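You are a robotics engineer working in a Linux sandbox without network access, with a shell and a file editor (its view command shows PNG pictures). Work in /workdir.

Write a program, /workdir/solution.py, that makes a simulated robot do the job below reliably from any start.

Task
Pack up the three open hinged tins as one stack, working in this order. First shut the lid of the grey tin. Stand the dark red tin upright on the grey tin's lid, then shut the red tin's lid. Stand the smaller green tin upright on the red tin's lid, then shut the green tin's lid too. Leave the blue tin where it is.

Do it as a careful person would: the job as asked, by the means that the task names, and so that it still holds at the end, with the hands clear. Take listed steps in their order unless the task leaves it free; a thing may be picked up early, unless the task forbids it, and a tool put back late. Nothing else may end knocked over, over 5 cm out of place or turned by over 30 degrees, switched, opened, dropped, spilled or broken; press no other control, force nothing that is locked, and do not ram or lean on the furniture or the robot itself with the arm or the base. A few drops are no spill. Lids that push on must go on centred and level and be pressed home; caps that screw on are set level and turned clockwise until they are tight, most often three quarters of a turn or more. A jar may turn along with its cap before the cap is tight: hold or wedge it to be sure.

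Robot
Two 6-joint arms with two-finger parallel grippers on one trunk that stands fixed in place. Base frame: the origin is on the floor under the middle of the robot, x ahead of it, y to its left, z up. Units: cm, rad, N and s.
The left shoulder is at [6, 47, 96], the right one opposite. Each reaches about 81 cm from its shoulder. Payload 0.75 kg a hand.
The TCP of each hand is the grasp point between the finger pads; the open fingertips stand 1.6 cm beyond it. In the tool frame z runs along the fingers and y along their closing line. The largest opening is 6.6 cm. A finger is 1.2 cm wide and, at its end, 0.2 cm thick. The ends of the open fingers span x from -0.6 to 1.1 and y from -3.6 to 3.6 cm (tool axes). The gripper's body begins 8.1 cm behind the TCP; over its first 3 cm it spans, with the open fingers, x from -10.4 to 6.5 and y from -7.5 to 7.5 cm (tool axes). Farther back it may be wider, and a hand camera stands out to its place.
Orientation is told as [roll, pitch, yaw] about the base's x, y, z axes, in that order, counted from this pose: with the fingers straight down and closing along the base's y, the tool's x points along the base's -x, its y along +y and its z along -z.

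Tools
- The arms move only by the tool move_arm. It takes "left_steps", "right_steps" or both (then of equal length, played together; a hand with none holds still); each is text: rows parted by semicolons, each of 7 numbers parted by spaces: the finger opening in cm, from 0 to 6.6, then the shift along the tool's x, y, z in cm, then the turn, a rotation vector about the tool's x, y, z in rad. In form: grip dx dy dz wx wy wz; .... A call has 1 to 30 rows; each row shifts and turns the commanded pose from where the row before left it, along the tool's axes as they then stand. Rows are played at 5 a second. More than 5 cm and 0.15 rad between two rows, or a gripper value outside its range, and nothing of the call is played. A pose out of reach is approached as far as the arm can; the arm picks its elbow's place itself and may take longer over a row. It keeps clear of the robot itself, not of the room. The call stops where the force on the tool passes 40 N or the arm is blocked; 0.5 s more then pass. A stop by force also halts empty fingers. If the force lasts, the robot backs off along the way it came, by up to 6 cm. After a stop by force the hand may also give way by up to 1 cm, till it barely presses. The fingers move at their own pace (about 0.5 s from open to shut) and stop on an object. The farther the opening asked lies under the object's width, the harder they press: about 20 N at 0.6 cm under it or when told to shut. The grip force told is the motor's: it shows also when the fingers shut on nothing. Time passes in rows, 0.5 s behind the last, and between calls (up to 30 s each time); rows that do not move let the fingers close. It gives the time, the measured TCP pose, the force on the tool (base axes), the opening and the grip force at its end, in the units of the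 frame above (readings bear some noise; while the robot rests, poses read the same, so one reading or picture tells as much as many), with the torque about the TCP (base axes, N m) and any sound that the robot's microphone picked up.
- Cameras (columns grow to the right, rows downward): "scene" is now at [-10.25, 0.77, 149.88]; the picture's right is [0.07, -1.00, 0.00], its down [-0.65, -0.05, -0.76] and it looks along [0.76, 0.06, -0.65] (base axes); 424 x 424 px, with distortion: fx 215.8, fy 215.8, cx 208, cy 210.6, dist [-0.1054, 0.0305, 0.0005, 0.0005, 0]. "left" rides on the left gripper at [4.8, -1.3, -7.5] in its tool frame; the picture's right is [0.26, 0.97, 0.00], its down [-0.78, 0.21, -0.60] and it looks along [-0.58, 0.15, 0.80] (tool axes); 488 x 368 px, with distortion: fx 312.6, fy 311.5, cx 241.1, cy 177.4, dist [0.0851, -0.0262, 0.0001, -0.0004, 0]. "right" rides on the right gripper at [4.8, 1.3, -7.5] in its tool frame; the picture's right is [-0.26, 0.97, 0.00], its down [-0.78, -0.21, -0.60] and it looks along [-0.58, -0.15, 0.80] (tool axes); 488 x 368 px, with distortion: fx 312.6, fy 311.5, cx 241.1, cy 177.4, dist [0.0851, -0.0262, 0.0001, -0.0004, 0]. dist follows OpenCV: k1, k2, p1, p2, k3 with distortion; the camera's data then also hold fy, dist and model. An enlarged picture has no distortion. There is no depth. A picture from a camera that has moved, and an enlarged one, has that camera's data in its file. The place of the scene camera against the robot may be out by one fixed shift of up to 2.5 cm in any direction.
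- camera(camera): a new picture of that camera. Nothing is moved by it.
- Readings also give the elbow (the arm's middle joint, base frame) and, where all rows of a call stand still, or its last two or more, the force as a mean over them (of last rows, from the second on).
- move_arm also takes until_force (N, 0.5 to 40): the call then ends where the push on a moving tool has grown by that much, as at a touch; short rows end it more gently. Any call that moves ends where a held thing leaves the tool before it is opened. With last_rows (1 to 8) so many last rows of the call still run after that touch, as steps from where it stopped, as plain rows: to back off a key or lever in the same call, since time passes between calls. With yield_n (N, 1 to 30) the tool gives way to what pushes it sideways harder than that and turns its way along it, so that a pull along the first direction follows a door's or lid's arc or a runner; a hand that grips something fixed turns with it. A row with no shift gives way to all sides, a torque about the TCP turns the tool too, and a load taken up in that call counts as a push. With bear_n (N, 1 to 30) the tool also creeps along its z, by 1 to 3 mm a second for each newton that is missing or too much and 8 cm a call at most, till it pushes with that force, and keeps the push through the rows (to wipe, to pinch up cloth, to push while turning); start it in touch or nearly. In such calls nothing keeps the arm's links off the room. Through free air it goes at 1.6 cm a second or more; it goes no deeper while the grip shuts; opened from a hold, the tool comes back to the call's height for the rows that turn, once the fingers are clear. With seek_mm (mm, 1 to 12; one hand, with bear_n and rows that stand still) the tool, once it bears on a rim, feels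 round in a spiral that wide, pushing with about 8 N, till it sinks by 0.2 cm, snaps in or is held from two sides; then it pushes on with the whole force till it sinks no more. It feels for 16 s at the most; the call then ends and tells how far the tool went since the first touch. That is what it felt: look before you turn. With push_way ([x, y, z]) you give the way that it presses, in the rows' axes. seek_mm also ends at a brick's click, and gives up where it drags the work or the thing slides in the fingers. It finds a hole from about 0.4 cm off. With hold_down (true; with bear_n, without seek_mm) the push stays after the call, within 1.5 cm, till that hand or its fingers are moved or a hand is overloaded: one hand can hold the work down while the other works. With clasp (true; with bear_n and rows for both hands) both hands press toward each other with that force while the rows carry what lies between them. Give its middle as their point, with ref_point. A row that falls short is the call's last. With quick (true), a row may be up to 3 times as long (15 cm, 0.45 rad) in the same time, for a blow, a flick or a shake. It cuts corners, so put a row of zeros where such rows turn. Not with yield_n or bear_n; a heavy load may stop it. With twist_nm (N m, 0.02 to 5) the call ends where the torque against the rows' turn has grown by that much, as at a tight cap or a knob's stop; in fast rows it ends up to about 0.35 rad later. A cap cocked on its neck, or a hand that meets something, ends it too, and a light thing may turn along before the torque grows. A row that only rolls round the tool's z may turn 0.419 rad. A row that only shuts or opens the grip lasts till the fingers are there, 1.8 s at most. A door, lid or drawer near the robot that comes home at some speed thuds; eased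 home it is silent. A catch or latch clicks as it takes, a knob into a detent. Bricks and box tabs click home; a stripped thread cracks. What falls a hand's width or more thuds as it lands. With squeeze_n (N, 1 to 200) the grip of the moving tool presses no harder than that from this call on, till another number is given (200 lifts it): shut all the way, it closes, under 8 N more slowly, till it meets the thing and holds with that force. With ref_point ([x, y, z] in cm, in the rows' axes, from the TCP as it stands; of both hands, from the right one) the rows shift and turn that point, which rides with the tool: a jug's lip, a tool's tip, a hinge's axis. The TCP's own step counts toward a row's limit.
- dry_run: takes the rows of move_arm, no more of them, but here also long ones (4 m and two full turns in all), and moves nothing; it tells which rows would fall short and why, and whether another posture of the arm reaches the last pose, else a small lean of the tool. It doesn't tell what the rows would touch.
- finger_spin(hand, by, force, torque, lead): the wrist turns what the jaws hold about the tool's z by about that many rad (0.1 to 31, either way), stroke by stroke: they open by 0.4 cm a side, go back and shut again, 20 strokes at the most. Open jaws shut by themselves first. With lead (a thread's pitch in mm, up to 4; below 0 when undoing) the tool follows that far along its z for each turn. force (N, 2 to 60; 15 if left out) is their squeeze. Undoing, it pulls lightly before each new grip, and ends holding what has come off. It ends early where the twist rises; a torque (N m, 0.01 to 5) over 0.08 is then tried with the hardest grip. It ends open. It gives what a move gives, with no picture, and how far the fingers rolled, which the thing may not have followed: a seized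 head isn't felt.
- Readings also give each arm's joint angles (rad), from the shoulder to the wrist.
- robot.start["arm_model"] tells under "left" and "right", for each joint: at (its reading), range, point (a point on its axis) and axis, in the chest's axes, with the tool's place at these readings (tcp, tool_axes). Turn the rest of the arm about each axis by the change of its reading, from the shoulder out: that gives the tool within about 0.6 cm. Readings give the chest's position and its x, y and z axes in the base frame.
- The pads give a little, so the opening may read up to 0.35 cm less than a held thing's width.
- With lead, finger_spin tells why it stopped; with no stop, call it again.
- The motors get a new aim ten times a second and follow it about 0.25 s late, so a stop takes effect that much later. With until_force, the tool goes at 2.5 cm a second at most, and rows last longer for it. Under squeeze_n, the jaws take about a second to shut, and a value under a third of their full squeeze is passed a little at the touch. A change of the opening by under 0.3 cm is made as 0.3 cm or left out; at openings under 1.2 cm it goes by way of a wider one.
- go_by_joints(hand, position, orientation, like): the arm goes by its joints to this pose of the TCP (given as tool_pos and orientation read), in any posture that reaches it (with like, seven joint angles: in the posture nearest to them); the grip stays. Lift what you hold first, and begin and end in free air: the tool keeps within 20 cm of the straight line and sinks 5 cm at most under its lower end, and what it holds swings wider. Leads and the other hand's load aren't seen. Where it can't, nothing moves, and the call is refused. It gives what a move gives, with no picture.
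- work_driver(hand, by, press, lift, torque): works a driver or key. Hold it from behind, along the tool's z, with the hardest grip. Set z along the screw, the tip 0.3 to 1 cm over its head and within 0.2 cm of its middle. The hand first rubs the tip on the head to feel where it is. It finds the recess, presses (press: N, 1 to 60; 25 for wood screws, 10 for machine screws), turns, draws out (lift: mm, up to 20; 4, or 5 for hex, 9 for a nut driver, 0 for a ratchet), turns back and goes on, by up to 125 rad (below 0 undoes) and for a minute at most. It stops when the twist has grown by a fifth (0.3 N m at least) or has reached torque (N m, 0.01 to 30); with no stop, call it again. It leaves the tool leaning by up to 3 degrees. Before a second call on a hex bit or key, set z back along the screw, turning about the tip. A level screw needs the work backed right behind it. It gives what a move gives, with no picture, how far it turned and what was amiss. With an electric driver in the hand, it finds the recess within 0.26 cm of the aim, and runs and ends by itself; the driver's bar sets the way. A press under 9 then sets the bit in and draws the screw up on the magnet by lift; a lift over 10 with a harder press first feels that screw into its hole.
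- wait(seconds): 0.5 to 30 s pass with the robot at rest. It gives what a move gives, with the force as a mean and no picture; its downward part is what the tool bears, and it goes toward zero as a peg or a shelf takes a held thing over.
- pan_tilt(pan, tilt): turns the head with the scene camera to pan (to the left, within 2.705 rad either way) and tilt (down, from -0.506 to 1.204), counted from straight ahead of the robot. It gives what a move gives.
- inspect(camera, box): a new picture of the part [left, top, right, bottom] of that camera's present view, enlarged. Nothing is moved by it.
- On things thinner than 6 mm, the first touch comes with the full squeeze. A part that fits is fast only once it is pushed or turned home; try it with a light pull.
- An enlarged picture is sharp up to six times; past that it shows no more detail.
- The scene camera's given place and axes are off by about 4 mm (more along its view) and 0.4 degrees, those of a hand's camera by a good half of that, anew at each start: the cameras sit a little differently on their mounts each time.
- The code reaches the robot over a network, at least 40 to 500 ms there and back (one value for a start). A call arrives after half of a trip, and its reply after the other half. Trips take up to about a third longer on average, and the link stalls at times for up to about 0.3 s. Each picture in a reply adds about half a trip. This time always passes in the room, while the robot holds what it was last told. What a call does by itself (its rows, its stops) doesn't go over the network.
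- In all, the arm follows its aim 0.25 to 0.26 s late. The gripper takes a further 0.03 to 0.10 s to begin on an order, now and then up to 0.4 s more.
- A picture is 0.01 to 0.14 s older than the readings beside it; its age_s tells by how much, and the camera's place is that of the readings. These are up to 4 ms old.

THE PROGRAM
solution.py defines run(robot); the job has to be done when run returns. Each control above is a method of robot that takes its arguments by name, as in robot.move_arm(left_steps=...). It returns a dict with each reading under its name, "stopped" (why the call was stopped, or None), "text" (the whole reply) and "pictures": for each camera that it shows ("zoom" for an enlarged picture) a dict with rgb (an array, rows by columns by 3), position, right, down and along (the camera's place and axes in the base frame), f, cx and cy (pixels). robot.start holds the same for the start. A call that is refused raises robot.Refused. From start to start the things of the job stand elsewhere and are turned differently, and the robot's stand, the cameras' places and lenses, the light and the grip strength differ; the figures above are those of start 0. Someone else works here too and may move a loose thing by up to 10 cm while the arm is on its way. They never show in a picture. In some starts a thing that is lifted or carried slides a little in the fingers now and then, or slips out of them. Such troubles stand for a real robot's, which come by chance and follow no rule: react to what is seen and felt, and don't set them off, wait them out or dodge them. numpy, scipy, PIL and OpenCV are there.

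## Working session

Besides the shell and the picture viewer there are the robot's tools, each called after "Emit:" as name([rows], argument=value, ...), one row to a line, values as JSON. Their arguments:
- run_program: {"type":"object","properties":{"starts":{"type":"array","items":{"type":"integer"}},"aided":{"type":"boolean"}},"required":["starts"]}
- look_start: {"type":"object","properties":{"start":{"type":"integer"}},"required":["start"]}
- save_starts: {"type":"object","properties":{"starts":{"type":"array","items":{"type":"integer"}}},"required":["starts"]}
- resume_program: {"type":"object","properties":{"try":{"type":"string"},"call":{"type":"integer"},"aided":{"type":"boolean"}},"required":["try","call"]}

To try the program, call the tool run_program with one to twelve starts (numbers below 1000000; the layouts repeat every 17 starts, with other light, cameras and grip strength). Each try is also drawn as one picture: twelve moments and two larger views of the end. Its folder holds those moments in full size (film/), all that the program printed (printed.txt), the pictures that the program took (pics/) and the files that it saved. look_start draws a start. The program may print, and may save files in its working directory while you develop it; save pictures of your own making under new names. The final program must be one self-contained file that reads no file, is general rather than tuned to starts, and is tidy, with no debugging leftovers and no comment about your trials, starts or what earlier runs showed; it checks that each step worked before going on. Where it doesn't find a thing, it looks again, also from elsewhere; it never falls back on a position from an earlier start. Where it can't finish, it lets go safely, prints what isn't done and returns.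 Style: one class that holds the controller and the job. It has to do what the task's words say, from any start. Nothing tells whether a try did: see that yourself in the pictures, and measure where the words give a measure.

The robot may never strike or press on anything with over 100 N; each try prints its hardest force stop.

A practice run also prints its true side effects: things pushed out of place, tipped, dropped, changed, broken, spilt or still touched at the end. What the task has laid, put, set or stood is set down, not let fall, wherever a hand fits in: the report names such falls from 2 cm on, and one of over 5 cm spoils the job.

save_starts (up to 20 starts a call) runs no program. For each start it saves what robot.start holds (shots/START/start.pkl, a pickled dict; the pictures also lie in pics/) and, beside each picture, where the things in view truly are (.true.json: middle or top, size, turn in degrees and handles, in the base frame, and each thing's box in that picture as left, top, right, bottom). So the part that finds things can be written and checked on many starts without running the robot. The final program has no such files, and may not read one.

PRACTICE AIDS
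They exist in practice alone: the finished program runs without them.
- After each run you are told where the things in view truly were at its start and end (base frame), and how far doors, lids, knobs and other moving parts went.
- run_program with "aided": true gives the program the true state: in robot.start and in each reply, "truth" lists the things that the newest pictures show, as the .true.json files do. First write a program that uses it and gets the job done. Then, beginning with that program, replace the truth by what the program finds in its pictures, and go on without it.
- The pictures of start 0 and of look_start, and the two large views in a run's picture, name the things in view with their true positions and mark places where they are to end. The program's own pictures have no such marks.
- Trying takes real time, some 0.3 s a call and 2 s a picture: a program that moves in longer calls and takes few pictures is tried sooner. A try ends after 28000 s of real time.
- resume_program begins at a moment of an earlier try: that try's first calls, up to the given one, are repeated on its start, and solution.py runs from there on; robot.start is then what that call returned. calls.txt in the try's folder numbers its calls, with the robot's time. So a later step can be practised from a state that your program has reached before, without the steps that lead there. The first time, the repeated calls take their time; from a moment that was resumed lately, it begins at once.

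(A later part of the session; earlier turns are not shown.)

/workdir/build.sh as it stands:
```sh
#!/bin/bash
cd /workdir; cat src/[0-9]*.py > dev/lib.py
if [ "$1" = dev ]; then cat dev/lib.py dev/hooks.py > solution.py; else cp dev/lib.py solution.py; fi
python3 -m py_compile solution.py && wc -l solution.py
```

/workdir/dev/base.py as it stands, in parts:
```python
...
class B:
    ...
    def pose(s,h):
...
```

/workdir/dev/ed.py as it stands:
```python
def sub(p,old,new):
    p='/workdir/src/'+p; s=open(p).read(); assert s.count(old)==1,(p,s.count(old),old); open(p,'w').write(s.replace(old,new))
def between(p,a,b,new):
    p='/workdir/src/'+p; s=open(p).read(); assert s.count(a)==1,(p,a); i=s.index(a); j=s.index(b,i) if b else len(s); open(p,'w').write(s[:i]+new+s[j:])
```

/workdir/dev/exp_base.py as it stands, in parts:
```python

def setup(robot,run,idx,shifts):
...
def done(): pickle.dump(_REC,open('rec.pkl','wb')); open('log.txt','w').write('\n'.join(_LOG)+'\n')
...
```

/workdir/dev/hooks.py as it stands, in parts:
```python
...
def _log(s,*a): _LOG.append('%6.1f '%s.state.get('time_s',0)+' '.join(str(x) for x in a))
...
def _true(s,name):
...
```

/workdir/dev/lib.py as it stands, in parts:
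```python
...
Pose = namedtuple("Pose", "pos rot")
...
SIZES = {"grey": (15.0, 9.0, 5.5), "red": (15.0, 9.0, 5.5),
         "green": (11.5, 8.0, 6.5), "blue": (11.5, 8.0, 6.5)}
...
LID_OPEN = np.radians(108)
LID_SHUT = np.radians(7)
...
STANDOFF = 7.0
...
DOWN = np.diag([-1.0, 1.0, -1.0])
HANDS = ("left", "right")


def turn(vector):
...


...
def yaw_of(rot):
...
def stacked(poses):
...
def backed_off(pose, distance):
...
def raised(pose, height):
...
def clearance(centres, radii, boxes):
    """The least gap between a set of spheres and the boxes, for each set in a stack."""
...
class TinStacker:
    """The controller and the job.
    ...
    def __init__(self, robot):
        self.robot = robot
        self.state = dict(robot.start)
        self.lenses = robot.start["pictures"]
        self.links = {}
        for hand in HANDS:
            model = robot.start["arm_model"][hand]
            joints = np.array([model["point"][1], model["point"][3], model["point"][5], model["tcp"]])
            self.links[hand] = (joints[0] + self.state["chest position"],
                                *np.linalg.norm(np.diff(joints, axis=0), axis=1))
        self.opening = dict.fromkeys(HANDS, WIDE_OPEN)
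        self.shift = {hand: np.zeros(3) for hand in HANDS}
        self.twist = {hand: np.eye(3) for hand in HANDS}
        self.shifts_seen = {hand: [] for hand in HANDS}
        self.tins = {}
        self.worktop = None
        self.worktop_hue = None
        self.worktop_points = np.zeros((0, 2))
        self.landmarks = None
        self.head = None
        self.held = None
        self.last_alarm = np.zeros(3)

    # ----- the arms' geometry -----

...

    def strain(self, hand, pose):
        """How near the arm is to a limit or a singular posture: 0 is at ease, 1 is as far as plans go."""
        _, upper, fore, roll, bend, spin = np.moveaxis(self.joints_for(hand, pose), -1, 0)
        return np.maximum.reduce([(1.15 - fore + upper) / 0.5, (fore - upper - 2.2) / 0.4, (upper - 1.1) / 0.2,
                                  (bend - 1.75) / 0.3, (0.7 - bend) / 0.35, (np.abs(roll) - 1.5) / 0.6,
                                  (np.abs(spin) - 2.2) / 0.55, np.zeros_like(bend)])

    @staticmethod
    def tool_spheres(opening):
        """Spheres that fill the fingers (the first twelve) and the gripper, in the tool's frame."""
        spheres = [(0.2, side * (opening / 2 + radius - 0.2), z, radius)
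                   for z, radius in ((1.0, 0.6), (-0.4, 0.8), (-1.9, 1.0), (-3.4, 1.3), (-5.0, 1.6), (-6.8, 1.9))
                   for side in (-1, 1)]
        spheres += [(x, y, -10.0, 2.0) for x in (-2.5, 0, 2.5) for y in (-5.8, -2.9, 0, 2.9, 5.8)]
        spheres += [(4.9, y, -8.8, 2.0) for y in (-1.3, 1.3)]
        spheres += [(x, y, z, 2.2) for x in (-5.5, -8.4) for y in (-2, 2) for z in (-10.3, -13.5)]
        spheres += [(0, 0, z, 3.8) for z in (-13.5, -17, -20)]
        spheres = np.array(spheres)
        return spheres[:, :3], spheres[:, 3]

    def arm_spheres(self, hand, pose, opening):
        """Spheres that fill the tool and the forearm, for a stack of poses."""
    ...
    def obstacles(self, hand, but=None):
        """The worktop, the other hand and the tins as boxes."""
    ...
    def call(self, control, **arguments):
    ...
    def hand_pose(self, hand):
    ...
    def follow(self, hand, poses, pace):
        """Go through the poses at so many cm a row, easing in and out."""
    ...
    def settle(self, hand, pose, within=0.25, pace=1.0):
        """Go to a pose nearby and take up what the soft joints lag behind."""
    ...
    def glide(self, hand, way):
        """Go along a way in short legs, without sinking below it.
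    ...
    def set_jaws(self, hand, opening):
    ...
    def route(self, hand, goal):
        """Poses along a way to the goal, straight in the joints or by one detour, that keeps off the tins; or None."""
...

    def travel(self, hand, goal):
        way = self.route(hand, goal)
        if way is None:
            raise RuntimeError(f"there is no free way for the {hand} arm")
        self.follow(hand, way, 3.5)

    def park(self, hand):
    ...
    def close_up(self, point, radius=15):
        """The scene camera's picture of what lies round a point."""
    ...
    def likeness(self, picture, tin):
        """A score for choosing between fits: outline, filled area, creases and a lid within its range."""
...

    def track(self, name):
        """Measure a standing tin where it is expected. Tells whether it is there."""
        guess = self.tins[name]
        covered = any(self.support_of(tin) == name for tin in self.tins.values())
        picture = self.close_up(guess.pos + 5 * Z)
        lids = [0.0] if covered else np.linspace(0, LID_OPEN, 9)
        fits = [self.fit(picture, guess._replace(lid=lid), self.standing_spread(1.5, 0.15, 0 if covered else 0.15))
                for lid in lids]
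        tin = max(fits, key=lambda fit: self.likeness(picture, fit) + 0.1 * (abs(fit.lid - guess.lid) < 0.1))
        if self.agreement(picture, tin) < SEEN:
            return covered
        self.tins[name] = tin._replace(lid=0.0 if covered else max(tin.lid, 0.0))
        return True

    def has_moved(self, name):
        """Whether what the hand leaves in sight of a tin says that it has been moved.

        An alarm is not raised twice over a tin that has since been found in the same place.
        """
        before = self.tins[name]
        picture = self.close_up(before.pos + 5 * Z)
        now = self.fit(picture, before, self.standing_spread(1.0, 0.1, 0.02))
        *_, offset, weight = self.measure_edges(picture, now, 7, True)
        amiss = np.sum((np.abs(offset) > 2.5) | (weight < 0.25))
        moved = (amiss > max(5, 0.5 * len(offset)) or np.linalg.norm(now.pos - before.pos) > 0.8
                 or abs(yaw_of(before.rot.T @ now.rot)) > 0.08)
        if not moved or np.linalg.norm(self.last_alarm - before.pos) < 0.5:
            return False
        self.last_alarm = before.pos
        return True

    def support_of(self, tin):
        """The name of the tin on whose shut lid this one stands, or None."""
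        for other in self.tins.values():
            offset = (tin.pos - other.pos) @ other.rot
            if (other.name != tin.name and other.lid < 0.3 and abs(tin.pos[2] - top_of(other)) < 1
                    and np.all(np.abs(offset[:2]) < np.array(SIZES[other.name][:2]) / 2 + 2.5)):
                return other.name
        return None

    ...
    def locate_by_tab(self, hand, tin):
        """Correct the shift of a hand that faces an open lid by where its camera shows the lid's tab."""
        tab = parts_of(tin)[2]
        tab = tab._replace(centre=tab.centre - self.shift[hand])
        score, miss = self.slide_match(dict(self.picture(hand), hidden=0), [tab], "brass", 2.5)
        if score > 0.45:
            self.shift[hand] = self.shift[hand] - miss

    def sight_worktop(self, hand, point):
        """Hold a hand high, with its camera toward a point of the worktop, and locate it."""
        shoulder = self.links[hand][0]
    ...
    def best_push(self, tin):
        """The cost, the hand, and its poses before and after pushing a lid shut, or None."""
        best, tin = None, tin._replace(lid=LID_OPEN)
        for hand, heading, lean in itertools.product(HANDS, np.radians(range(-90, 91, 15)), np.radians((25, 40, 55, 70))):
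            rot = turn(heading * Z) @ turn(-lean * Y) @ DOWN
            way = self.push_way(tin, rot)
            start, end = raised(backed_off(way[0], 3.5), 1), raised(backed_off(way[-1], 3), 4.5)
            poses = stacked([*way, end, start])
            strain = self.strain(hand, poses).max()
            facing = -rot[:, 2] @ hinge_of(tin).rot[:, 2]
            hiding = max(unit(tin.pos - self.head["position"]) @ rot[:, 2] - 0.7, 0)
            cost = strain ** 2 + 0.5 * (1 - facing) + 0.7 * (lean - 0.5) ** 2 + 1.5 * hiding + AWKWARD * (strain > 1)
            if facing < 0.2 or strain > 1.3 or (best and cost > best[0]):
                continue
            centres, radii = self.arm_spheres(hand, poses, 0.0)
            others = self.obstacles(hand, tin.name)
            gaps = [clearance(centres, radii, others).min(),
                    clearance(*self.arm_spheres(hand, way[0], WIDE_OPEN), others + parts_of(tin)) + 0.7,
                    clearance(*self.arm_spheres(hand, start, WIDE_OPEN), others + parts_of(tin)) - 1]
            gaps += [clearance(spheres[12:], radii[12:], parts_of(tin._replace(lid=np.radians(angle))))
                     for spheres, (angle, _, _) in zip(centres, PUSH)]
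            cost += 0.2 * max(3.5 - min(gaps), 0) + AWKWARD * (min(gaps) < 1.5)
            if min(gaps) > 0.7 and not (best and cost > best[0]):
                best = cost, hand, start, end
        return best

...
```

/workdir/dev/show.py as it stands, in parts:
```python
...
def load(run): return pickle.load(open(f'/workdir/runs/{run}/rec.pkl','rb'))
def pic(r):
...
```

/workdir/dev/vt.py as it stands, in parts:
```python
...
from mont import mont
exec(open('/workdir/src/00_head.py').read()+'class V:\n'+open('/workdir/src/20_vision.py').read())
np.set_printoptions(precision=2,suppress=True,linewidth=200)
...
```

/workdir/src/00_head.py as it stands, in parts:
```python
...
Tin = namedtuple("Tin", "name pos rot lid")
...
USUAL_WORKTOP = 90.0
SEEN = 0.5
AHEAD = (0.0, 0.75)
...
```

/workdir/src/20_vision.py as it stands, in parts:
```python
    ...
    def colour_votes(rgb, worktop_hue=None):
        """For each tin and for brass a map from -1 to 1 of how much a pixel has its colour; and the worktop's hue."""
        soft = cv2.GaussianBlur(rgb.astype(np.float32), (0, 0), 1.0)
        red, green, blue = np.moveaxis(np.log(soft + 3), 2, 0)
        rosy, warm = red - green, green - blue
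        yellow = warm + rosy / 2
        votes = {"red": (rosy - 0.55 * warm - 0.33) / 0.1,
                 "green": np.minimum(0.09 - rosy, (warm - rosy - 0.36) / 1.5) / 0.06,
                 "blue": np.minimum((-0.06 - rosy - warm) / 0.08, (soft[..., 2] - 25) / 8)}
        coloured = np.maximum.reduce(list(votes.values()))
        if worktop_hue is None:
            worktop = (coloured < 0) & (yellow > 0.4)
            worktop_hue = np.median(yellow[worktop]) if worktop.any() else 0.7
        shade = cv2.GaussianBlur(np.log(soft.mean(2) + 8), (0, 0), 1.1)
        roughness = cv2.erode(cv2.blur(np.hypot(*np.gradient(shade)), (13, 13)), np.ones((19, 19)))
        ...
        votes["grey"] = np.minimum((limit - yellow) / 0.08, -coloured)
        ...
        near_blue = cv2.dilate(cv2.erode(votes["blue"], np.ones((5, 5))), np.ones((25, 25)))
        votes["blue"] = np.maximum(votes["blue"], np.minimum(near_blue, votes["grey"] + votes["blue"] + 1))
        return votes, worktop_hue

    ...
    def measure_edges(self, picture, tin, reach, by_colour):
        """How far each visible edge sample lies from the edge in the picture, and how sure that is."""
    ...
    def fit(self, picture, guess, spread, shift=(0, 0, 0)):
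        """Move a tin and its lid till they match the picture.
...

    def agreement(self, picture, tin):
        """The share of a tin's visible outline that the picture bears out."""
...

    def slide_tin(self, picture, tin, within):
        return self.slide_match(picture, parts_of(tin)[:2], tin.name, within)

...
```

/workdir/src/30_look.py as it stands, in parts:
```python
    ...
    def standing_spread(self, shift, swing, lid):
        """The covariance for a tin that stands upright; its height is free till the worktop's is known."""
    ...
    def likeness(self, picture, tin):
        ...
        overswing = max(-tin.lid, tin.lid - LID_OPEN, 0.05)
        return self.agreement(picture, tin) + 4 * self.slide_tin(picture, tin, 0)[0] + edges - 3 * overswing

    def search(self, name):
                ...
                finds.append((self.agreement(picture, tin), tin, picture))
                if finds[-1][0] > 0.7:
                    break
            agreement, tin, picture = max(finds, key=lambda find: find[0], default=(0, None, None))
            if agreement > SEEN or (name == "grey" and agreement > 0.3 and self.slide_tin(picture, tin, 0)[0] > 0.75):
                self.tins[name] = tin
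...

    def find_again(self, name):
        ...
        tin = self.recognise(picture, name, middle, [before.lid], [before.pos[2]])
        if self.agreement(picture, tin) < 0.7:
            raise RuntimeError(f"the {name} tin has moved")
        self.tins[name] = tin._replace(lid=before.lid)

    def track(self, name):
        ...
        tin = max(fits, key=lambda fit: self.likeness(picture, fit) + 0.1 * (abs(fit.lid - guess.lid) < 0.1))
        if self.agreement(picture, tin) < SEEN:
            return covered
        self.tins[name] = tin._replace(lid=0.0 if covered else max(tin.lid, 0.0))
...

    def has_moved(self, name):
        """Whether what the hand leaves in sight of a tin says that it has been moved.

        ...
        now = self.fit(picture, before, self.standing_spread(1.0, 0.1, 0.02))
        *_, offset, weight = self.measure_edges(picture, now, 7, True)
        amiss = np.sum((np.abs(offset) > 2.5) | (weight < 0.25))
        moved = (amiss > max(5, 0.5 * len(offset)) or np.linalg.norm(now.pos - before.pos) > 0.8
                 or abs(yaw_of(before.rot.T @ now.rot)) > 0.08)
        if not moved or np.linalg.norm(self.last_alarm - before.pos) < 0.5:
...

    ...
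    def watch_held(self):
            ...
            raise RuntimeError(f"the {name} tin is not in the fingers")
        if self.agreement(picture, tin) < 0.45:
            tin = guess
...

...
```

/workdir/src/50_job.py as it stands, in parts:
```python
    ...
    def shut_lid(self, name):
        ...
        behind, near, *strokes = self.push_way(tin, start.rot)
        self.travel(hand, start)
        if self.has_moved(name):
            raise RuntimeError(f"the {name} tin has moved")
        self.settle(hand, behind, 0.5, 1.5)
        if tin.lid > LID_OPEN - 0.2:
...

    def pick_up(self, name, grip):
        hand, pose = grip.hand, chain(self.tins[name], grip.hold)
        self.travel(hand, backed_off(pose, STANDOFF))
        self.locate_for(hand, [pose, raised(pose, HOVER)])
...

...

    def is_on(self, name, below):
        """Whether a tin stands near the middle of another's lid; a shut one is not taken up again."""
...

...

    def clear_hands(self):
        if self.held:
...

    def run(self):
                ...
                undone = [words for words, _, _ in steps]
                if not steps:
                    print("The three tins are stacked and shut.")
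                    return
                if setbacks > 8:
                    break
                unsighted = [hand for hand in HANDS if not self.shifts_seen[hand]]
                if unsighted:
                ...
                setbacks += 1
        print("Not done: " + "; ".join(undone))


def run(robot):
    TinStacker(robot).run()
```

View /workdir/pics/s.png

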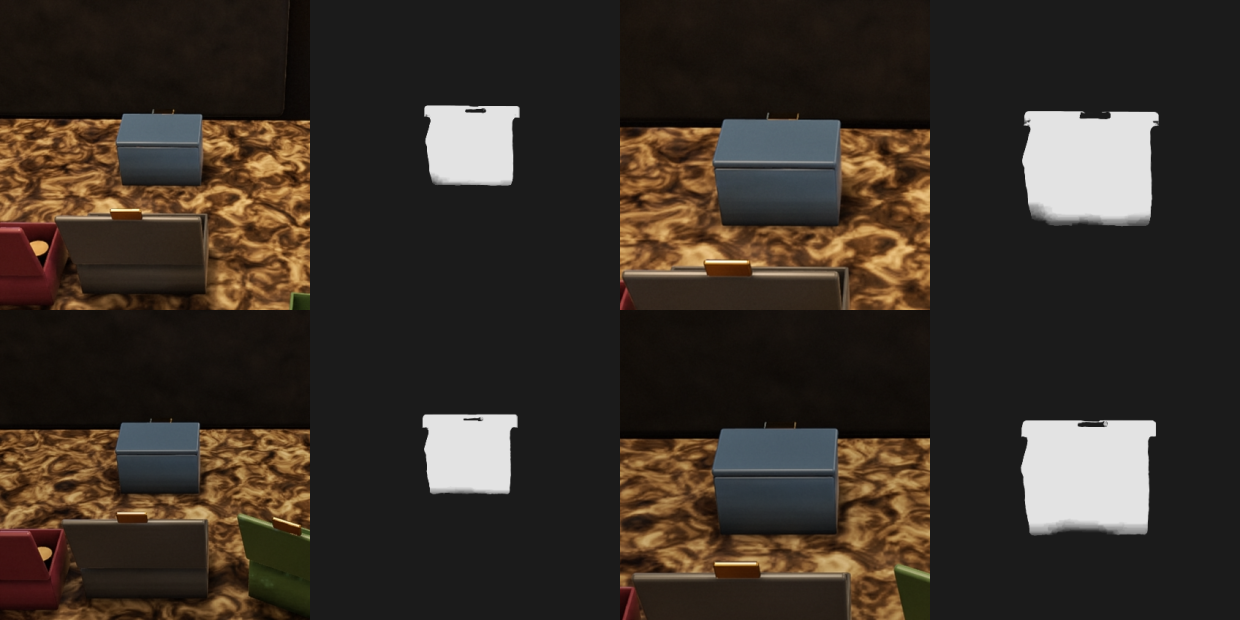

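```bash
cd /workdir/dev && python3 - <<'E'
from ed import *
sub('00_head.py','SEEN = 0.5','SEEN = 0.7')
sub('20_vision.py','''        votes["blue"] = np.maximum(votes["blue"], np.minimum(near_blue, votes["grey"] + votes["blue"] + 1))
''','''        faded = np.minimum(votes["grey"] + votes["blue"] + 1, (soft[..., 2] - 22) / 6)
        votes["blue"] = np.maximum(votes["blue"], np.minimum(near_blue, faded))
''')
between('20_vision.py','    def agreement(','    def slide_tin(','''    def borne_out(self, picture, tin, within):
        """For each visible sample of a tin's outline, whether the picture has it within so many pixels."""
        *_, offset, weight = self.measure_edges(picture, tin, int(within + 4.5), True)
        return (np.abs(offset) < within) & (weight > 0.25)

    def agreement(self, picture, tin, within=5):
        """The share of a tin's visible outline that the picture bears out."""
        samples = self.borne_out(picture, tin, within)
        return samples.sum() / max(len(samples), 16)

''')
sub('30_look.py','return self.agreement(picture, tin) + 4 *','return self.agreement(picture, tin, 2.5) + 4 *')
sub('30_look.py','if finds[-1][0] > 0.7:','if finds[-1][0] > 0.8:')
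sub('30_look.py','(name == "grey" and agreement > 0.3 and self.slide_tin(picture, tin, 0)[0] > 0.75)','(agreement > SEEN / 2 and self.slide_tin(picture, tin, 0)[0] > 0.75)')
sub('30_look.py','''        if self.agreement(picture, tin) < 0.7:
            raise''','''        if self.agreement(picture, tin) < SEEN:
            raise''')
sub('30_look.py','''        *_, offset, weight = self.measure_edges(picture, now, 7, True)
        amiss = np.sum((np.abs(offset) > 2.5) | (weight < 0.25))
        moved = (amiss > max(5, 0.5 * len(offset)) or np.linalg.norm(now.pos - before.pos) > 0.8
''','''        amiss = ~self.borne_out(picture, now, 5)
        moved = (amiss.sum() > max(5, 0.4 * len(amiss)) or np.linalg.norm(now.pos - before.pos) > 0.8
''')
sub('30_look.py','if self.agreement(picture, tin) < 0.45:','if self.agreement(picture, tin) < 0.5:')
E
cd .. && ./build.sh dev; ls dev; cat > dev/tmoved.py <<'E'
"""has_moved on recorded pictures: false alarms, and misses with the expected pose displaced"""
import sys,glob,os; sys.path.insert(0,'/workdir/dev')
from show import *
from multiprocessing import Pool
class R: start=pickle.load(open('/workdir/shots/11/start.pkl','rb'))
def job(run):
    s=TinStacker(R); out=[]; rng=np.random.default_rng(1)
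    for i,r in enumerate(load(run)):
        if r.get('tag')!='moved?': continue
        t=Tin(*r['fit']); p=pic(r); s.worktop=r['worktop']; s.tins={n:Tin(*x) for n,x in r['tins'].items()}; s.close_up=lambda *a:p
        s.last_alarm=np.zeros(3); a0=s.has_moved(t.name); am=~s.borne_out(p,s.fit(p,t,s.standing_spread(1.0,0.1,0.02)),5)
        a=rng.uniform(0,6.28); d=rng.uniform(2,9); s.tins[t.name]=t._replace(pos=t.pos+d*np.array([np.cos(a),np.sin(a),0]))
        s.last_alarm=np.zeros(3); out.append((run,i,t.name,bool(a0),bool(s.has_moved(t.name)),int(am.sum()),len(am),round(d,1)))
    return out
if __name__=='__main__':
    runs=[os.path.basename(d) for k in sys.argv[1:] for d in glob.glob(f'/workdir/runs/{k}_start*')]
    res=sum(Pool(2).map(job,runs),[]); print(len(res),'false',[r for r in res if r[3]]); m=[r for r in res if not r[4]]; print('missed',len(m),m[:12])
E
OMP_NUM_THREADS=1 python3 dev/tmoved.py 017 019 023
```

```text
1245 solution.py
50_job_before_bear.py
agstat.py
base.py
e1.py
e2.py
e3.py
ed.py
exp1.py
exp2.py
exp3.py
exp4.py
exp5.py
exp6.py
exp_base.py
exp_push.py
fake.py
fake2.py
fresh.txt
geo.py
hooks.py
l14.py
lib.py
old.py
scenefits.pkl
show.py
sum.py
t1.py
t10.py
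t2.py
t3.py
t4.py
t5.py
t6.py
t6b.py
t7.py
t8.py
t9.py
tab.pkl
tabdata.py
tag.py
tgrey.py
trec.py
ttrack.py
tv.py
votes.py
vt.py
421 false [('019_start45', 71, 'red', True, True, 19, 28, 3.9)]
missed 17 [('017_start6108', 23, 'grey', False, False, 0, 3, 8.7), ('017_start6108', 79, 'green', False, False, 0, 11, 2.8), ('017_start5087', 45, 'red', False, False, 0, 5, 7.5), ('017_start1003', 23, 'grey', False, False, 0, 0, 8.7), ('017_start1003', 77, 'green', False, False, 0, 17, 8.8), ('017_start4066', 23, 'grey', False, False, 0, 0, 8.7), ('017_start8150', 69, 'green', False, False, 0, 6, 4.0), ('019_start50', 81, 'green', False, False, 0, 12, 8.8), ('019_start44', 23, 'grey', False, False, 0, 16, 8.7), ('019_start44', 44, 'red', False, False, 0, 14, 7.5), ('019_start49', 44, 'red', False, False, 0, 8, 7.5), ('023_start863581', 51, 'red', False, False, 0, 4, 7.5)]
```

```bash
cd /workdir && grep -h "tab#" runs/01[679]_*/log.txt runs/023_*/log.txt | python3 -c "
import sys,re,numpy as np
A=np.array([[float(x) for x in re.findall(r'-?\d+\.\d*',l.split('tab#')[1])] for l in sys.stdin]); print(len(A),np.sort(A[:,0])[:12],np.sort(np.linalg.norm(A[:,1:],axis=1))[-8:].round(1))"; grep -c "SHUT" runs/01[679]_*/log.txt runs/023_*/log.txt | grep -v ":3"; cat dev/trec.py | head -30
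```

```text
96 [0.58 0.6  0.62 0.63 0.64 0.65 0.65 0.66 0.67 0.67 0.68 0.69] [1.8 1.8 1.9 1.9 1.9 1.9 2.  2. ]
runs/017_start7129/log.txt:5
from old import *
import lib
from multiprocessing import Pool
def one(k):
    run,L=OLD[k]; rng=np.random.default_rng(k)
    T=truth([r['truth'] for r in L]); o=[]
    for i,n in ((1,'red'),(2,'grey'),(3,'green')):
        p=prep(L[i]); 
        s=0.72; p['rgb']=cv2.copyMakeBorder(cv2.resize(p['rgb'],None,fx=s,fy=s,interpolation=cv2.INTER_AREA),60,60,60,60,cv2.BORDER_REFLECT); p['f']*=s; p['cx']=(p['cx']+.5)*s-.5+60; p['cy']=(p['cy']+.5)*s-.5+60
        p=prep(dict(pictures=dict(z=p)))
        c=blank(); g=T[n]; ref=c.fit(p,g,c.standing_spread(3,.05,.02),c.slide_match(p,g,4)[1]); e=[]
        for j in range(4):
            lib.USUAL_WORKTOP=ref.pos[2]+(-4,-2,1,3)[j]
            t=c.recognise(p,n,g.pos+5*Z+np.r_[rng.uniform(-6,6,2),0],[LID_OPEN]); e.append(f"{np.linalg.norm(t.pos-ref.pos):.1f}/{abs(np.degrees(yaw_of(g.rot.T@t.rot))):.0f}")
        o.append(n+' '+' '.join(e)+f" ag {c.agreement(p,t):.2f} |")
    return ' '.join([run[4:],*o])
cv2.setNumThreads(1)
print(*Pool(4).map(one,range(12)),sep='\n')
```

```bash
cd /workdir/dev && python3 - <<'E'
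from ed import *
# alarms
between('30_look.py','    def has_moved(','    def support_of(','''    def has_moved(self, name):
        """Whether what the hand leaves in sight of a tin says that it has been moved."""
        before = self.tins[name]
        picture = self.close_up(before.pos + 5 * Z)
        now = self.fit(picture, before, self.standing_spread(1.0, 0.1, 0.02))
        amiss = ~self.borne_out(picture, now, 5)
        moved = (amiss.sum() > max(5, 0.4 * len(amiss)) or np.linalg.norm(now.pos - before.pos) > 0.8
                 or abs(yaw_of(before.rot.T @ now.rot)) > 0.08)
        return moved and self.is_new_alarm(before)

    def is_new_alarm(self, tin):
        """An alarm is not raised twice over a tin that has since been found in the same place."""
        last, self.last_alarm = self.last_alarm, tin.pos
        return np.linalg.norm(last - tin.pos) > 0.5

''')
sub('30_look.py','''        if score > 0.45:
            self.shift[hand] = self.shift[hand] - miss
''','''        if score > 0.45:
            self.shift[hand] = self.shift[hand] - miss
        elif self.is_new_alarm(tin):
            raise RuntimeError(f"the {tin.name} tin's tab is not where it was")
''')
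sub('10_arm.py','''    def travel(self, hand, goal):
        way = self.route(hand, goal)
        if way is None:
            raise RuntimeError(f"there is no free way for the {hand} arm")
        self.follow(hand, way, 3.5)
''','''    def travel(self, hand, goal, watching=None):
        """Go to a pose; before coming close to a watched tin, make sure that it still stands where it did."""
        way = self.route(hand, goal)
        if way is None:
            raise RuntimeError(f"there is no free way for the {hand} arm")
        far = [pose for pose in way if watching and np.linalg.norm(pose.pos - goal.pos) > 12]
        if far:
            self.follow(hand, way[:len(far)], 3.5)
            self.expect_in_place(watching)
        self.follow(hand, way[len(far):], 3.5)
''')
sub('30_look.py','''    def is_new_alarm(''','''    def expect_in_place(self, name):
        if self.has_moved(name):
            raise RuntimeError(f"the {name} tin has moved")

    def is_new_alarm(''')
sub('50_job.py','''        self.travel(hand, start)
        if self.has_moved(name):
            raise RuntimeError(f"the {name} tin has moved")
''','''        self.travel(hand, start, name)
        self.expect_in_place(name)
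''')
sub('50_job.py','self.travel(hand, backed_off(pose, STANDOFF))','self.travel(hand, backed_off(pose, STANDOFF), name)')
# nudge
sub('00_head.py','''HANDS = ("left", "right")
''','''HANDS = ("left", "right")
OFF_CENTRE = 2.5
''')
sub('40_plan.py','''        for hand, heading, lean in itertools.product(HANDS, np.radians(range(-90, 91, 15)), np.radians((25, 40, 55, 70))):
            rot = turn(heading * Z) @ turn(-lean * Y) @ DOWN
''','''        for hand, lean, rot in self.pushing_attitudes():
''')
sub('40_plan.py','''    @staticmethod
    def push_way(''','''    @staticmethod
    def pushing_attitudes():
        for hand, heading, lean in itertools.product(HANDS, np.radians(range(-90, 91, 15)), np.radians((25, 40, 55, 70))):
            yield hand, lean, turn(heading * Z) @ turn(-lean * Y) @ DOWN

    @staticmethod
    def push_way(''')
open('/workdir/src/40_plan.py','a').write('''
    def best_nudge(self, name, below):
        """The hand and the poses in which its shut fingertips push a tin to the middle of the one below, or None."""
        tin = self.tins[name]
        offset = ((tin.pos - self.tins[below].pos) @ tin.rot)[:2]
        axis = np.argmax(np.abs(offset))
        outward = np.sign(offset[axis]) * tin.rot[:, axis]
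        side = tin.pos + (SIZES[name][axis] * outward + SIZES[name][2] * Z) / 2
        plans = []
        for hand, _, rot in self.pushing_attitudes():
            way = [Pose(side + gap * outward - 1.6 * rot[:, 2], rot) for gap in (6, 2, -abs(offset[axis]))]
            boxes = self.obstacles(hand)
            gaps = clearance(*self.arm_spheres(hand, stacked(way[:2]), 0.0), boxes)
            under = clearance(*self.arm_spheres(hand, way[2], 0.0), [box for box in boxes if box.centre[2] < tin.pos[2]])
            strain, facing = self.strain(hand, stacked(way)).max(), -rot[:, 2] @ outward
            if strain < 1.1 and facing > 0.3 and min(*gaps, under) > 1.2:
                plans.append((strain ** 2 - facing, hand, way))
        return min(plans, key=lambda plan: plan[0])[1:] if plans else None

''')
sub('50_job.py','''    def pick_up(''','''    def nudge(self, name, hand, way):
        """Push a shut tin, which is too wide for the jaws, by the middle of one side."""
        clear, near, home = way
        self.set_jaws(hand, 0.0)
        self.travel(hand, clear, name)
        self.settle(hand, near, 0.3)
        self.glide(hand, [Pose(pos, home.rot) for pos in np.linspace(near.pos, home.pos, 8)])
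        self.follow(hand, [near, raised(clear, 2)], 1.2)

    def pick_up(''')
between('50_job.py','    def is_on(','    def clear_hands(','''    def offset_between(self, name, below):
        return np.linalg.norm((self.tins[name].pos - self.tins[below].pos)[:2])

    def steps_left(self):
        """What is still to do, in order: (words, method, its arguments)."""
        steps = []
        for name, below in (("grey", None), ("red", "grey"), ("green", "red")):
            tin = self.tins[name]
            is_on = not below or self.support_of(tin) == below
            is_askew = below and self.offset_between(name, below) > OFF_CENTRE
            if not is_on or (is_askew and tin.lid > 1.2):
                steps.append((f"stand the {name} tin on the {below} one", self.stack, (name, below)))
            if tin.lid > LID_SHUT:
                steps.append((f"shut the {name} tin", self.shut_lid, (name,)))
            elif is_on and is_askew:
                plan = self.best_nudge(name, below)
                if plan:
                    steps.append((f"centre the {name} tin on the {below} one", self.nudge, (name, *plan)))
        return steps

    def report(self, undone):
        if undone:
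            print("Not done: " + "; ".join(undone))
            return
        print("The three tins are stacked and shut.")
        for name, below in (("red", "grey"), ("green", "red")):
            if self.offset_between(name, below) > OFF_CENTRE:
                print(f"The {name} tin stands {self.offset_between(name, below):.0f} cm off the middle of the {below} one.")

''')
sub('50_job.py','''                if not steps:
                    print("The three tins are stacked and shut.")
                    return
                if setbacks > 8:
                    break
''','''                if not steps or setbacks > 8:
                    break
''')
sub('50_job.py','''        print("Not done: " + "; ".join(undone))


def run''','''        self.report(undone)


def run''')
E
cd .. && tail -c 300 src/40_plan.py | cat -A | tail -4 | cut -c1-60; grep -n -B3 "def best_nudge" src/40_plan.py | cut -c1-80; ./build.sh dev; cat > dev/exp7.py <<'E'
def run(robot):
    s=setup(robot,'019_start45',79,[1.9,0.1,0]); s.shift['right']=np.array([1.24,-.39,.57])
    s.shifts_seen={h:[s.shift[h]] for h in HANDS}; s.landmarks=[np.zeros((0,3)),np.zeros((0,128),np.float32)]
    s.tins['green']=Tin(*pickle.load(open('/workdir/runs/019_start45/rec.pkl','rb'))[77]['fit'])
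    try: s.run()
    finally: done()
E
cat dev/lib.py dev/hooks.py dev/exp_base.py dev/exp7.py > solution.py
```

```text
            if strain < 1.1 and facing > 0.3 and min(*gaps, 
                plans.append((strain ** 2 - facing, hand, wa
        return min(plans, key=lambda plan: plan[0])[1:] if p
$
176-        return best
177-
178-
179:    def best_nudge(self, name, below):
1297 solution.py
```

Emit:
resume_program(try="019_start45", call=194)

```text
start 45: the program ran to its end; ended at 854 s after 384 calls; force stops 0; side effects: none; picture: runs/024_start45/film.png
truly, at the start (base frame, cm): pocket change tin lid middle [43.3, 5.0, 101.4], turned to 108.0 degrees (shut 0.0, open 108.0); mending tin middle [47.6, 23.0, 94.2], turned 90.0 degrees; mending tin lid middle [41.3, 23.0, 101.4], turned to 108.0 degrees (shut 0.0, open 108.0); plant label tin middle [45.9, -23.5, 94.7], turned -69.0 degrees; plant label tin lid middle [51.1, -21.5, 101.9], turned to 108.0 degrees (shut 0.0, open 108.0); plant label middle [47.4, -22.7, 92.0], turned -69.0 degrees
truly, at the end (base frame, cm): pocket change tin lid middle [49.8, 5.0, 97.3], turned to -0.0 degrees (shut 0.0, open 108.0); mending tin middle [51.4, 5.3, 100.5], turned 89.0 degrees; mending tin lid middle [51.6, 5.3, 103.6], turned to -0.0 degrees (shut 0.0, open 108.0); plant label tin middle [52.2, 5.4, 107.3], turned 90.0 degrees; plant label tin lid middle [46.6, 5.4, 114.5], turned to 108.0 degrees (shut 0.0, open 108.0); thread spool middle [52.7, 4.6, 99.9], turned 82.0 degrees; pocket change tin middle [49.6, 5.0, 94.2], turned 90.0 degrees; pan cabinet drawer middle [58.5, 39.0, 77.0], slid to 0.0 (shut 0.0, open 39.2); flower bulb tin lid middle [71.8, 5.0,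 98.4], turned to -0.0 degrees (shut 0.0, open 108.0); flower bulb tin middle [71.6, 5.0, 94.7], turned 90.0 degrees
truly, parts that move: pocket change tin lid turns from 0 (shut) to 108 (open) degrees: 108 at the start, -0 to 108 on the way, -0 at the end; mending tin lid turns from 0 (shut) to 108 (open) degrees: 108 at the start, -0 to 108 on the way, -0 at the end; plant label tin lid turns from 0 (shut) to 108 (open) degrees: 108 at the start, 108 to 108 on the way, 108 at the end; flower bulb tin lid turns from 0 (shut) to 108 (open) degrees: -0 at the start, -0 to -0 on the way, -0 at the end; food box cabinet drawer slides from 0 (shut) to 392 (open) mm: 0 at the start, 0 to 0 on the way, 0 at the end; pan cabinet drawer slides from 0 (shut) to 392 (open) mm: 0 at the start, 0 to 0 on the way, 0 at the end
Setback: the red tin has moved
Not done: centre the red tin on the grey one; stand the green tin on the red one; shut the green tin
```

```bash
cd /workdir && sed -e 's/  */ /g' runs/024_start45/log.txt | grep -v "blue" | head -42 | cut -c1-130; python3 dev/show.py 024_start45 $(grep -o "track#[0-9]* [A-Za-z]* \(red\|green\)" runs/024_start45/log.txt | sed -n 3,5p | sed 's/track#\([0-9]*\).*/\1/')
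```

```text
 258.3 track#1 True green [ 54.28 12.5 103.96] yaw 96.1 tilt 0.0 lid 109.7 ag 1.00 
 258.3 track#2 True red [53.32 12.31 97.69] yaw 95.6 tilt 0.0 lid 0.0 ag 0.96 
 258.3 track#3 True grey [51.53 5.05 91.42] yaw 90.6 tilt 0.0 lid 0.0 ag 1.00 
 262.3 jaws l 0.0 0.0 26.0
 265.6 mv l [ 43.62 33.35 107.92] err [-0.16 0.19 0.55] 1.4 F 7 str 0.00
 265.6 moved?#5 False red [53.32 12.31 97.69] yaw 95.6 tilt 0.0 lid 0.0 ag 0.96 
 268.1 mv l [ 52. 27.25 100.99] err [ 0.14 -0.05 0.13] 0.4 F 6 str 0.00
 269.8 mv l [ 52.39 23.27 100.99] err [-0.24 -0.07 -0.51] 0.5 F 16 str 0.00
 270.7 mv l [ 52.39 23.27 100.99] err [ 0.06 -0.11 -0.17] 0.4 F 16 str 0.00
 271.5 mv l [ 52.52 21.98 100.99] err [-0.05 0.2 0.07] 0.2 F 17 str 0.00
 273.0 mv l [ 52.9 18.12 101.06] err [ 0.08 0.13 -0.01] 0.3 F 20 str 0.00
 274.5 mv l [ 53.27 14.26 101.05] err [-0.04 -0.01 -0. ] 0.2 F 18 str 0.00
 277.8 mv l [ 52. 27.25 102.99] err [ 0.37 -0.5 -1.23] 1.3 F 15 str 0.00
 282.3 mv l [ 29.9 47.11 118.01] err [-0.35 0.2 0.15] 1.1 F 9 str 0.75
 284.0 track#6 False green [ 54.28 12.5 103.96] yaw 96.1 tilt 0.0 lid 109.7 ag 0.26 
 284.0 search#9 green [ 54.48 5.73 103.96] yaw 91.0 tilt 0.0 lid 107.2 ag 1.00 
 284.0 track#10 True red [53.32 12.31 97.69] yaw 95.6 tilt 0.0 lid 0.0 ag 0.28 
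 284.0 track#11 True grey [51.52 5.05 91.42] yaw 90.3 tilt 0.0 lid 0.0 ag 0.81 
 289.0 jaws l 0.0 0.0 24.6
 292.4 mv l [ 43.38 33.12 108. ] err [-0.05 0.34 0.7 ] 1.3 F 7 str 0.00
 292.4 moved?#13 True red [53.32 12.31 97.69] yaw 95.6 tilt 0.0 lid 0.0 ag 0.28 
 296.1 mv l [ 29.9 47.11 118.01] err [ 0.32 -0.14 -1.04] 1.6 F 8 str 0.70
 297.8 track#14 True green [ 54.56 5.74 103.97] yaw 91.0 tilt 0.0 lid 107.4 ag 1.00 
 297.8 track#15 True red [53.32 12.31 97.69] yaw 95.6 tilt 0.0 lid 0.0 ag 0.28 
 297.8 track#16 True grey [51.51 5.05 91.42] yaw 90.2 tilt 0.0 lid 0.0 ag 0.81 
 301.4 jaws l 0.0 0.0 25.1
 304.9 mv l [ 43.36 32.86 107.35] err [0.06 0.25 0.77] 1.3 F 7 str 0.00
 304.9 moved?#18 False red [53.32 12.31 97.69] yaw 95.6 tilt 0.0 lid 0.0 ag 0.28 
 307.2 mv l [ 52. 27.25 100.99] err [-0.06 -0.11 0.12] 0.2 F 7 str 0.00
 308.9 mv l [ 52.39 23.27 100.99] err [-0.18 -0.05 -0.57] 0.6 F 17 str 0.00
 309.8 mv l [ 52.39 23.27 100.99] err [ 0.08 -0.11 -0.41] 0.7 F 12 str 0.00
 310.6 mv l [ 52.39 23.27 100.99] err [ 0.13 -0.12 -0.22] 0.4 F 11 str 0.00
 311.5 mv l [ 52.52 21.98 100.99] err [-0.2 0.19 -0.25] 0.5 F 10 str 0.00
 313.0 mv l [ 52.89 18.12 100.99] err [-0.14 0.12 0.96] 0.9 F 17 str 0.00
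 314.5 mv l [ 53.27 14.26 101.95] err [0.19 0.01 0.05] 0.5 F 19 str 0.00
 317.8 mv l [ 52. 27.25 102.99] err [ 0.48 -0.37 -1.31] 1.3 F 20 str 0.00
 322.3 mv l [ 29.9 47.11 118.01] err [-0.62 0.03 0.11] 0.9 F 10 str 0.77
 324.0 track#19 True green [ 54.51 5.76 103.97] yaw 91.3 tilt 0.0 lid 107.6 ag 1.00 
 324.0 track#20 True red [53.32 12.31 97.69] yaw 95.6 tilt 0.0 lid 0.0 ag 0.28 
 324.0 track#21 True grey [51.52 5.05 91.42] yaw 90.3 tilt 0.0 lid 0.0 ag 0.81 
 327.9 jaws l 0.0 0.0 25.8
 331.2 mv l [ 43.26 33.03 107.96] err [0.03 0.3 0.92] 1.2 F 6 str 0.00
```

View /workdir/pics/s.png

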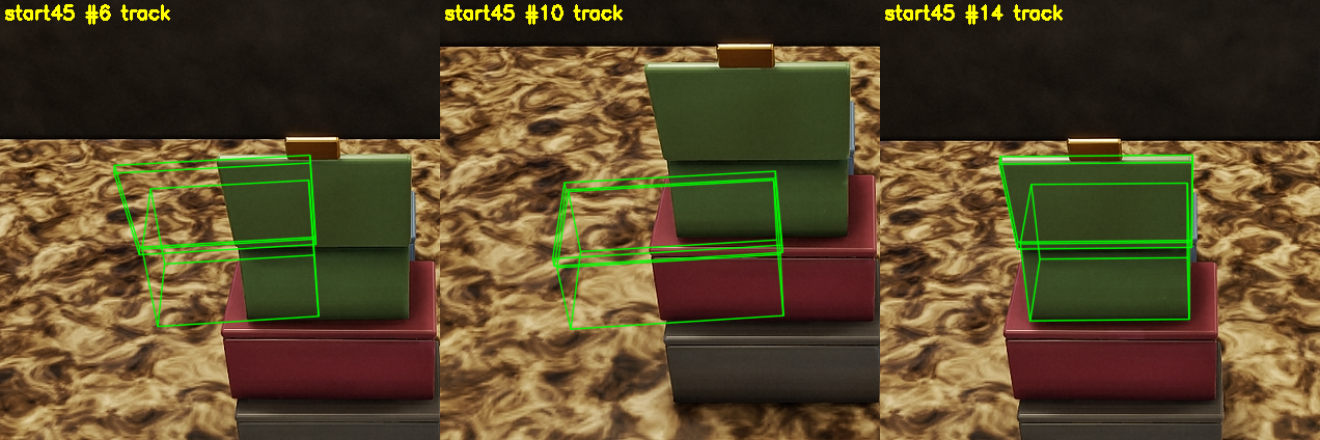

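```bash
cd /workdir/dev && python3 - <<'E'
from ed import *
between('30_look.py','    def track(','    def has_moved(','''    def track(self, name):
        """Measure a standing tin where it is expected. Tells whether it is there; one under others is trusted to be."""
        guess = self.tins[name]
        covered = any(self.support_of(tin) == name for tin in self.tins.values())
        picture = self.close_up(guess.pos + 5 * Z)
        lids = [0.0] if covered else np.linspace(0, LID_OPEN, 9)
        spread = self.standing_spread(1.5, 0.15, 0 if covered else 0.15)
        fits = [self.fit(picture, guess._replace(lid=lid), spread) for lid in lids]
        if covered and self.agreement(picture, fits[0]) < SEEN:
            fits = [self.fit(picture, guess, spread, self.slide_tin(picture, guess, 10)[1])]
        tin = max(fits, key=lambda fit: self.likeness(picture, fit) + 0.1 * (abs(fit.lid - guess.lid) < 0.1))
        if self.agreement(picture, tin) < SEEN:
            return covered
        self.tins[name] = tin._replace(lid=0.0 if covered else max(tin.lid, 0.0))
        return True

''')
sub('50_job.py','''        clear, near, home = way
''','''        clear, near, home = way
        self.nudges_left -= 1
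''')
sub('50_job.py','elif is_on and is_askew:','elif is_on and is_askew and self.nudges_left:')
sub('00_head.py','''        self.last_alarm = np.zeros(3)
''','''        self.last_alarm = np.zeros(3)
        self.nudges_left = 4
''')
sub('40_plan.py','''        return best


    def best_nudge''','''        return best

    def best_nudge''')
E
cd .. && ./build.sh dev; cat dev/lib.py dev/hooks.py dev/exp_base.py dev/exp7.py > solution.py
```

```text
1300 solution.pyTraceback (most recent call last):
  File "<stdin>", line 24, in <module>
  File "/workdir/dev/ed.py", line 2, in sub
    p='/workdir/src/'+p; s=open(p).read(); assert s.count(old)==1,(p,s.count(old),old); open(p,'w').write(s.replace(old,new))
                                                  ^^^^^^^^^^^^^^^
AssertionError: ('/workdir/src/00_head.py', 0, '        self.last_alarm = np.zeros(3)\n')
```

Emit:
resume_program(try="019_start45", call=194)

```text
start 45: the program crashed; ended at 260 s after 6 calls; force stops 0; side effects: none; picture: runs/025_start45/film.png
truly, at the start (base frame, cm): pocket change tin lid middle [43.3, 5.0, 101.4], turned to 108.0 degrees (shut 0.0, open 108.0); mending tin middle [47.6, 23.0, 94.2], turned 90.0 degrees; mending tin lid middle [41.3, 23.0, 101.4], turned to 108.0 degrees (shut 0.0, open 108.0); plant label tin middle [45.9, -23.5, 94.7], turned -69.0 degrees; plant label tin lid middle [51.1, -21.5, 101.9], turned to 108.0 degrees (shut 0.0, open 108.0); plant label middle [47.4, -22.7, 92.0], turned -69.0 degrees
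truly, at the end (base frame, cm): pocket change tin lid middle [49.8, 5.0, 97.3], turned to -0.0 degrees (shut 0.0, open 108.0); mending tin middle [51.2, 12.1, 100.5], turned 95.0 degrees; mending tin lid middle [51.4, 12.1, 103.6], turned to -0.0 degrees (shut 0.0, open 108.0); plant label tin middle [52.0, 12.3, 107.3], turned 96.0 degrees; plant label tin lid middle [46.4, 11.7, 114.5], turned to 108.0 degrees (shut 0.0, open 108.0)
truly, parts that move: pocket change tin lid turns from 0 (shut) to 108 (open) degrees: 108 at the start, -0 to 108 on the way, -0 at the end; mending tin lid turns from 0 (shut) to 108 (open) degrees: 108 at the start, -0 to 108 on the way, -0 at the end; plant label tin lid turns from 0 (shut) to 108 (open) degrees: 108 at the start, 108 to 108 on the way, 108 at the end
Traceback (most recent call last):
  File "solution.py", line 1321, in run
    try: s.run()
         ~~~~~^^
  File "solution.py", line 1224, in run
    steps = self.steps_left()
  File "solution.py", line 1194, in steps_left
    elif is_on and is_askew and self.nudges_left:
                                ^^^^^^^^^^^^^^^^
AttributeError: 'TinStacker' object has no attribute 'nudges_left'
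```

```bash
cd /workdir/dev && grep -l "self.last_alarm = np.zeros" ../src/*; python3 - <<'E'
from ed import *
sub('10_arm.py','''        self.last_alarm = np.zeros(3)
''','''        self.last_alarm = np.zeros(3)
        self.nudges_left = 4
''') if 'self.last_alarm = np.zeros' in open('/workdir/src/10_arm.py').read() else print('not in arm')
sub('40_plan.py','''        return best


    def best_nudge''','''        return best

    def best_nudge''')
E
cd .. && ./build.sh dev; grep -c nudges_left dev/lib.py; cat dev/lib.py dev/hooks.py dev/exp_base.py dev/exp7.py > solution.py
```

```text
../src/10_arm.py
1300 solution.py
3
```

Emit:
resume_program(try="019_start45", call=194)

```text
start 45: the program ran to its end; ended at 325 s after 51 calls; force stops 0; side effects: none; picture: runs/026_start45/film.png
truly, at the start (base frame, cm): pocket change tin lid middle [43.3, 5.0, 101.4], turned to 108.0 degrees (shut 0.0, open 108.0); mending tin middle [47.6, 23.0, 94.2], turned 90.0 degrees; mending tin lid middle [41.3, 23.0, 101.4], turned to 108.0 degrees (shut 0.0, open 108.0); plant label tin middle [45.9, -23.5, 94.7], turned -69.0 degrees; plant label tin lid middle [51.1, -21.5, 101.9], turned to 108.0 degrees (shut 0.0, open 108.0); plant label middle [47.4, -22.7, 92.0], turned -69.0 degrees
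truly, at the end (base frame, cm): pocket change tin lid middle [49.8, 5.0, 97.3], turned to -0.0 degrees (shut 0.0, open 108.0); mending tin middle [51.4, 5.4, 100.5], turned 89.0 degrees; mending tin lid middle [51.5, 5.4, 103.6], turned to -0.0 degrees (shut 0.0, open 108.0); plant label tin middle [52.2, 5.6, 107.3], turned 90.0 degrees; plant label tin lid middle [52.4, 5.6, 110.9], turned to -0.0 degrees (shut 0.0, open 108.0)
truly, parts that move: pocket change tin lid turns from 0 (shut) to 108 (open) degrees: 108 at the start, -0 to 108 on the way, -0 at the end; mending tin lid turns from 0 (shut) to 108 (open) degrees: 108 at the start, -0 to 108 on the way, -0 at the end; plant label tin lid turns from 0 (shut) to 108 (open) degrees: 108 at the start, -0 to 108 on the way, -0 at the end; pan cabinet drawer slides from 0 (shut) to 392 (open) mm: 0 at the start, 0 to 0 on the way, 0 at the end; flower bulb tin lid turns from 0 (shut) to 108 (open) degrees: -0 at the start, -0 to -0 on the way, -0 at the end; food box cabinet drawer slides from 0 (shut) to 392 (open) mm: 0 at the start, 0 to 0 on the way, 0 at the end
The three tins are stacked and shut.
```

```bash
cd /workdir; cat > dev/inject.py <<'E'

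_play=TinStacker.play; _glide=TinStacker.glide
def glide(s,hand,way):
    s._gl=True
    try: _glide(s,hand,way)
    finally: s._gl=False
def play(s,hand,rows,**k):
    if not hasattr(s,'_plan'):
        g=np.random.default_rng(int(s.lenses['scene']['rgb'].sum())); s._plan={n:[int(g.choice([1,1,2,3,4])),str(g.choice(['drop','drop','loose']))] for n in('red','green')}
    if s.held and not k and getattr(s,'_gl',0):
        p=s._plan[s.held[0]]; p[0]-=1
        if p[0]==0:
            _log(s,'!! INJECT',p[1],s.held[0],s.hand_pose(hand).pos,_true(s,s.held[0]))
            if p[1]=='loose':
                try: _play(s,hand,list(rows)+[np.zeros(6)]*4,squeeze_n=1)
                finally: s.call('move_arm',**{hand+'_steps':'0 0 0 0 0 0 0; 0 0 0 0 0 0 0'},squeeze_n=200)
                return
            s.call('move_arm',**{hand+'_steps':'; '.join(['1.6 0 0 0 0 0 0']*4+['0 0 0 0 0 0 0']*3)})
            if s.state[hand+'_gripper_width']<.08: raise RuntimeError('the held thing left the tool')
    _play(s,hand,rows,**k)
TinStacker.play=play; TinStacker.glide=glide
E
cat dev/lib.py dev/hooks.py dev/inject.py > solution.py
```

```text
(no output)
```

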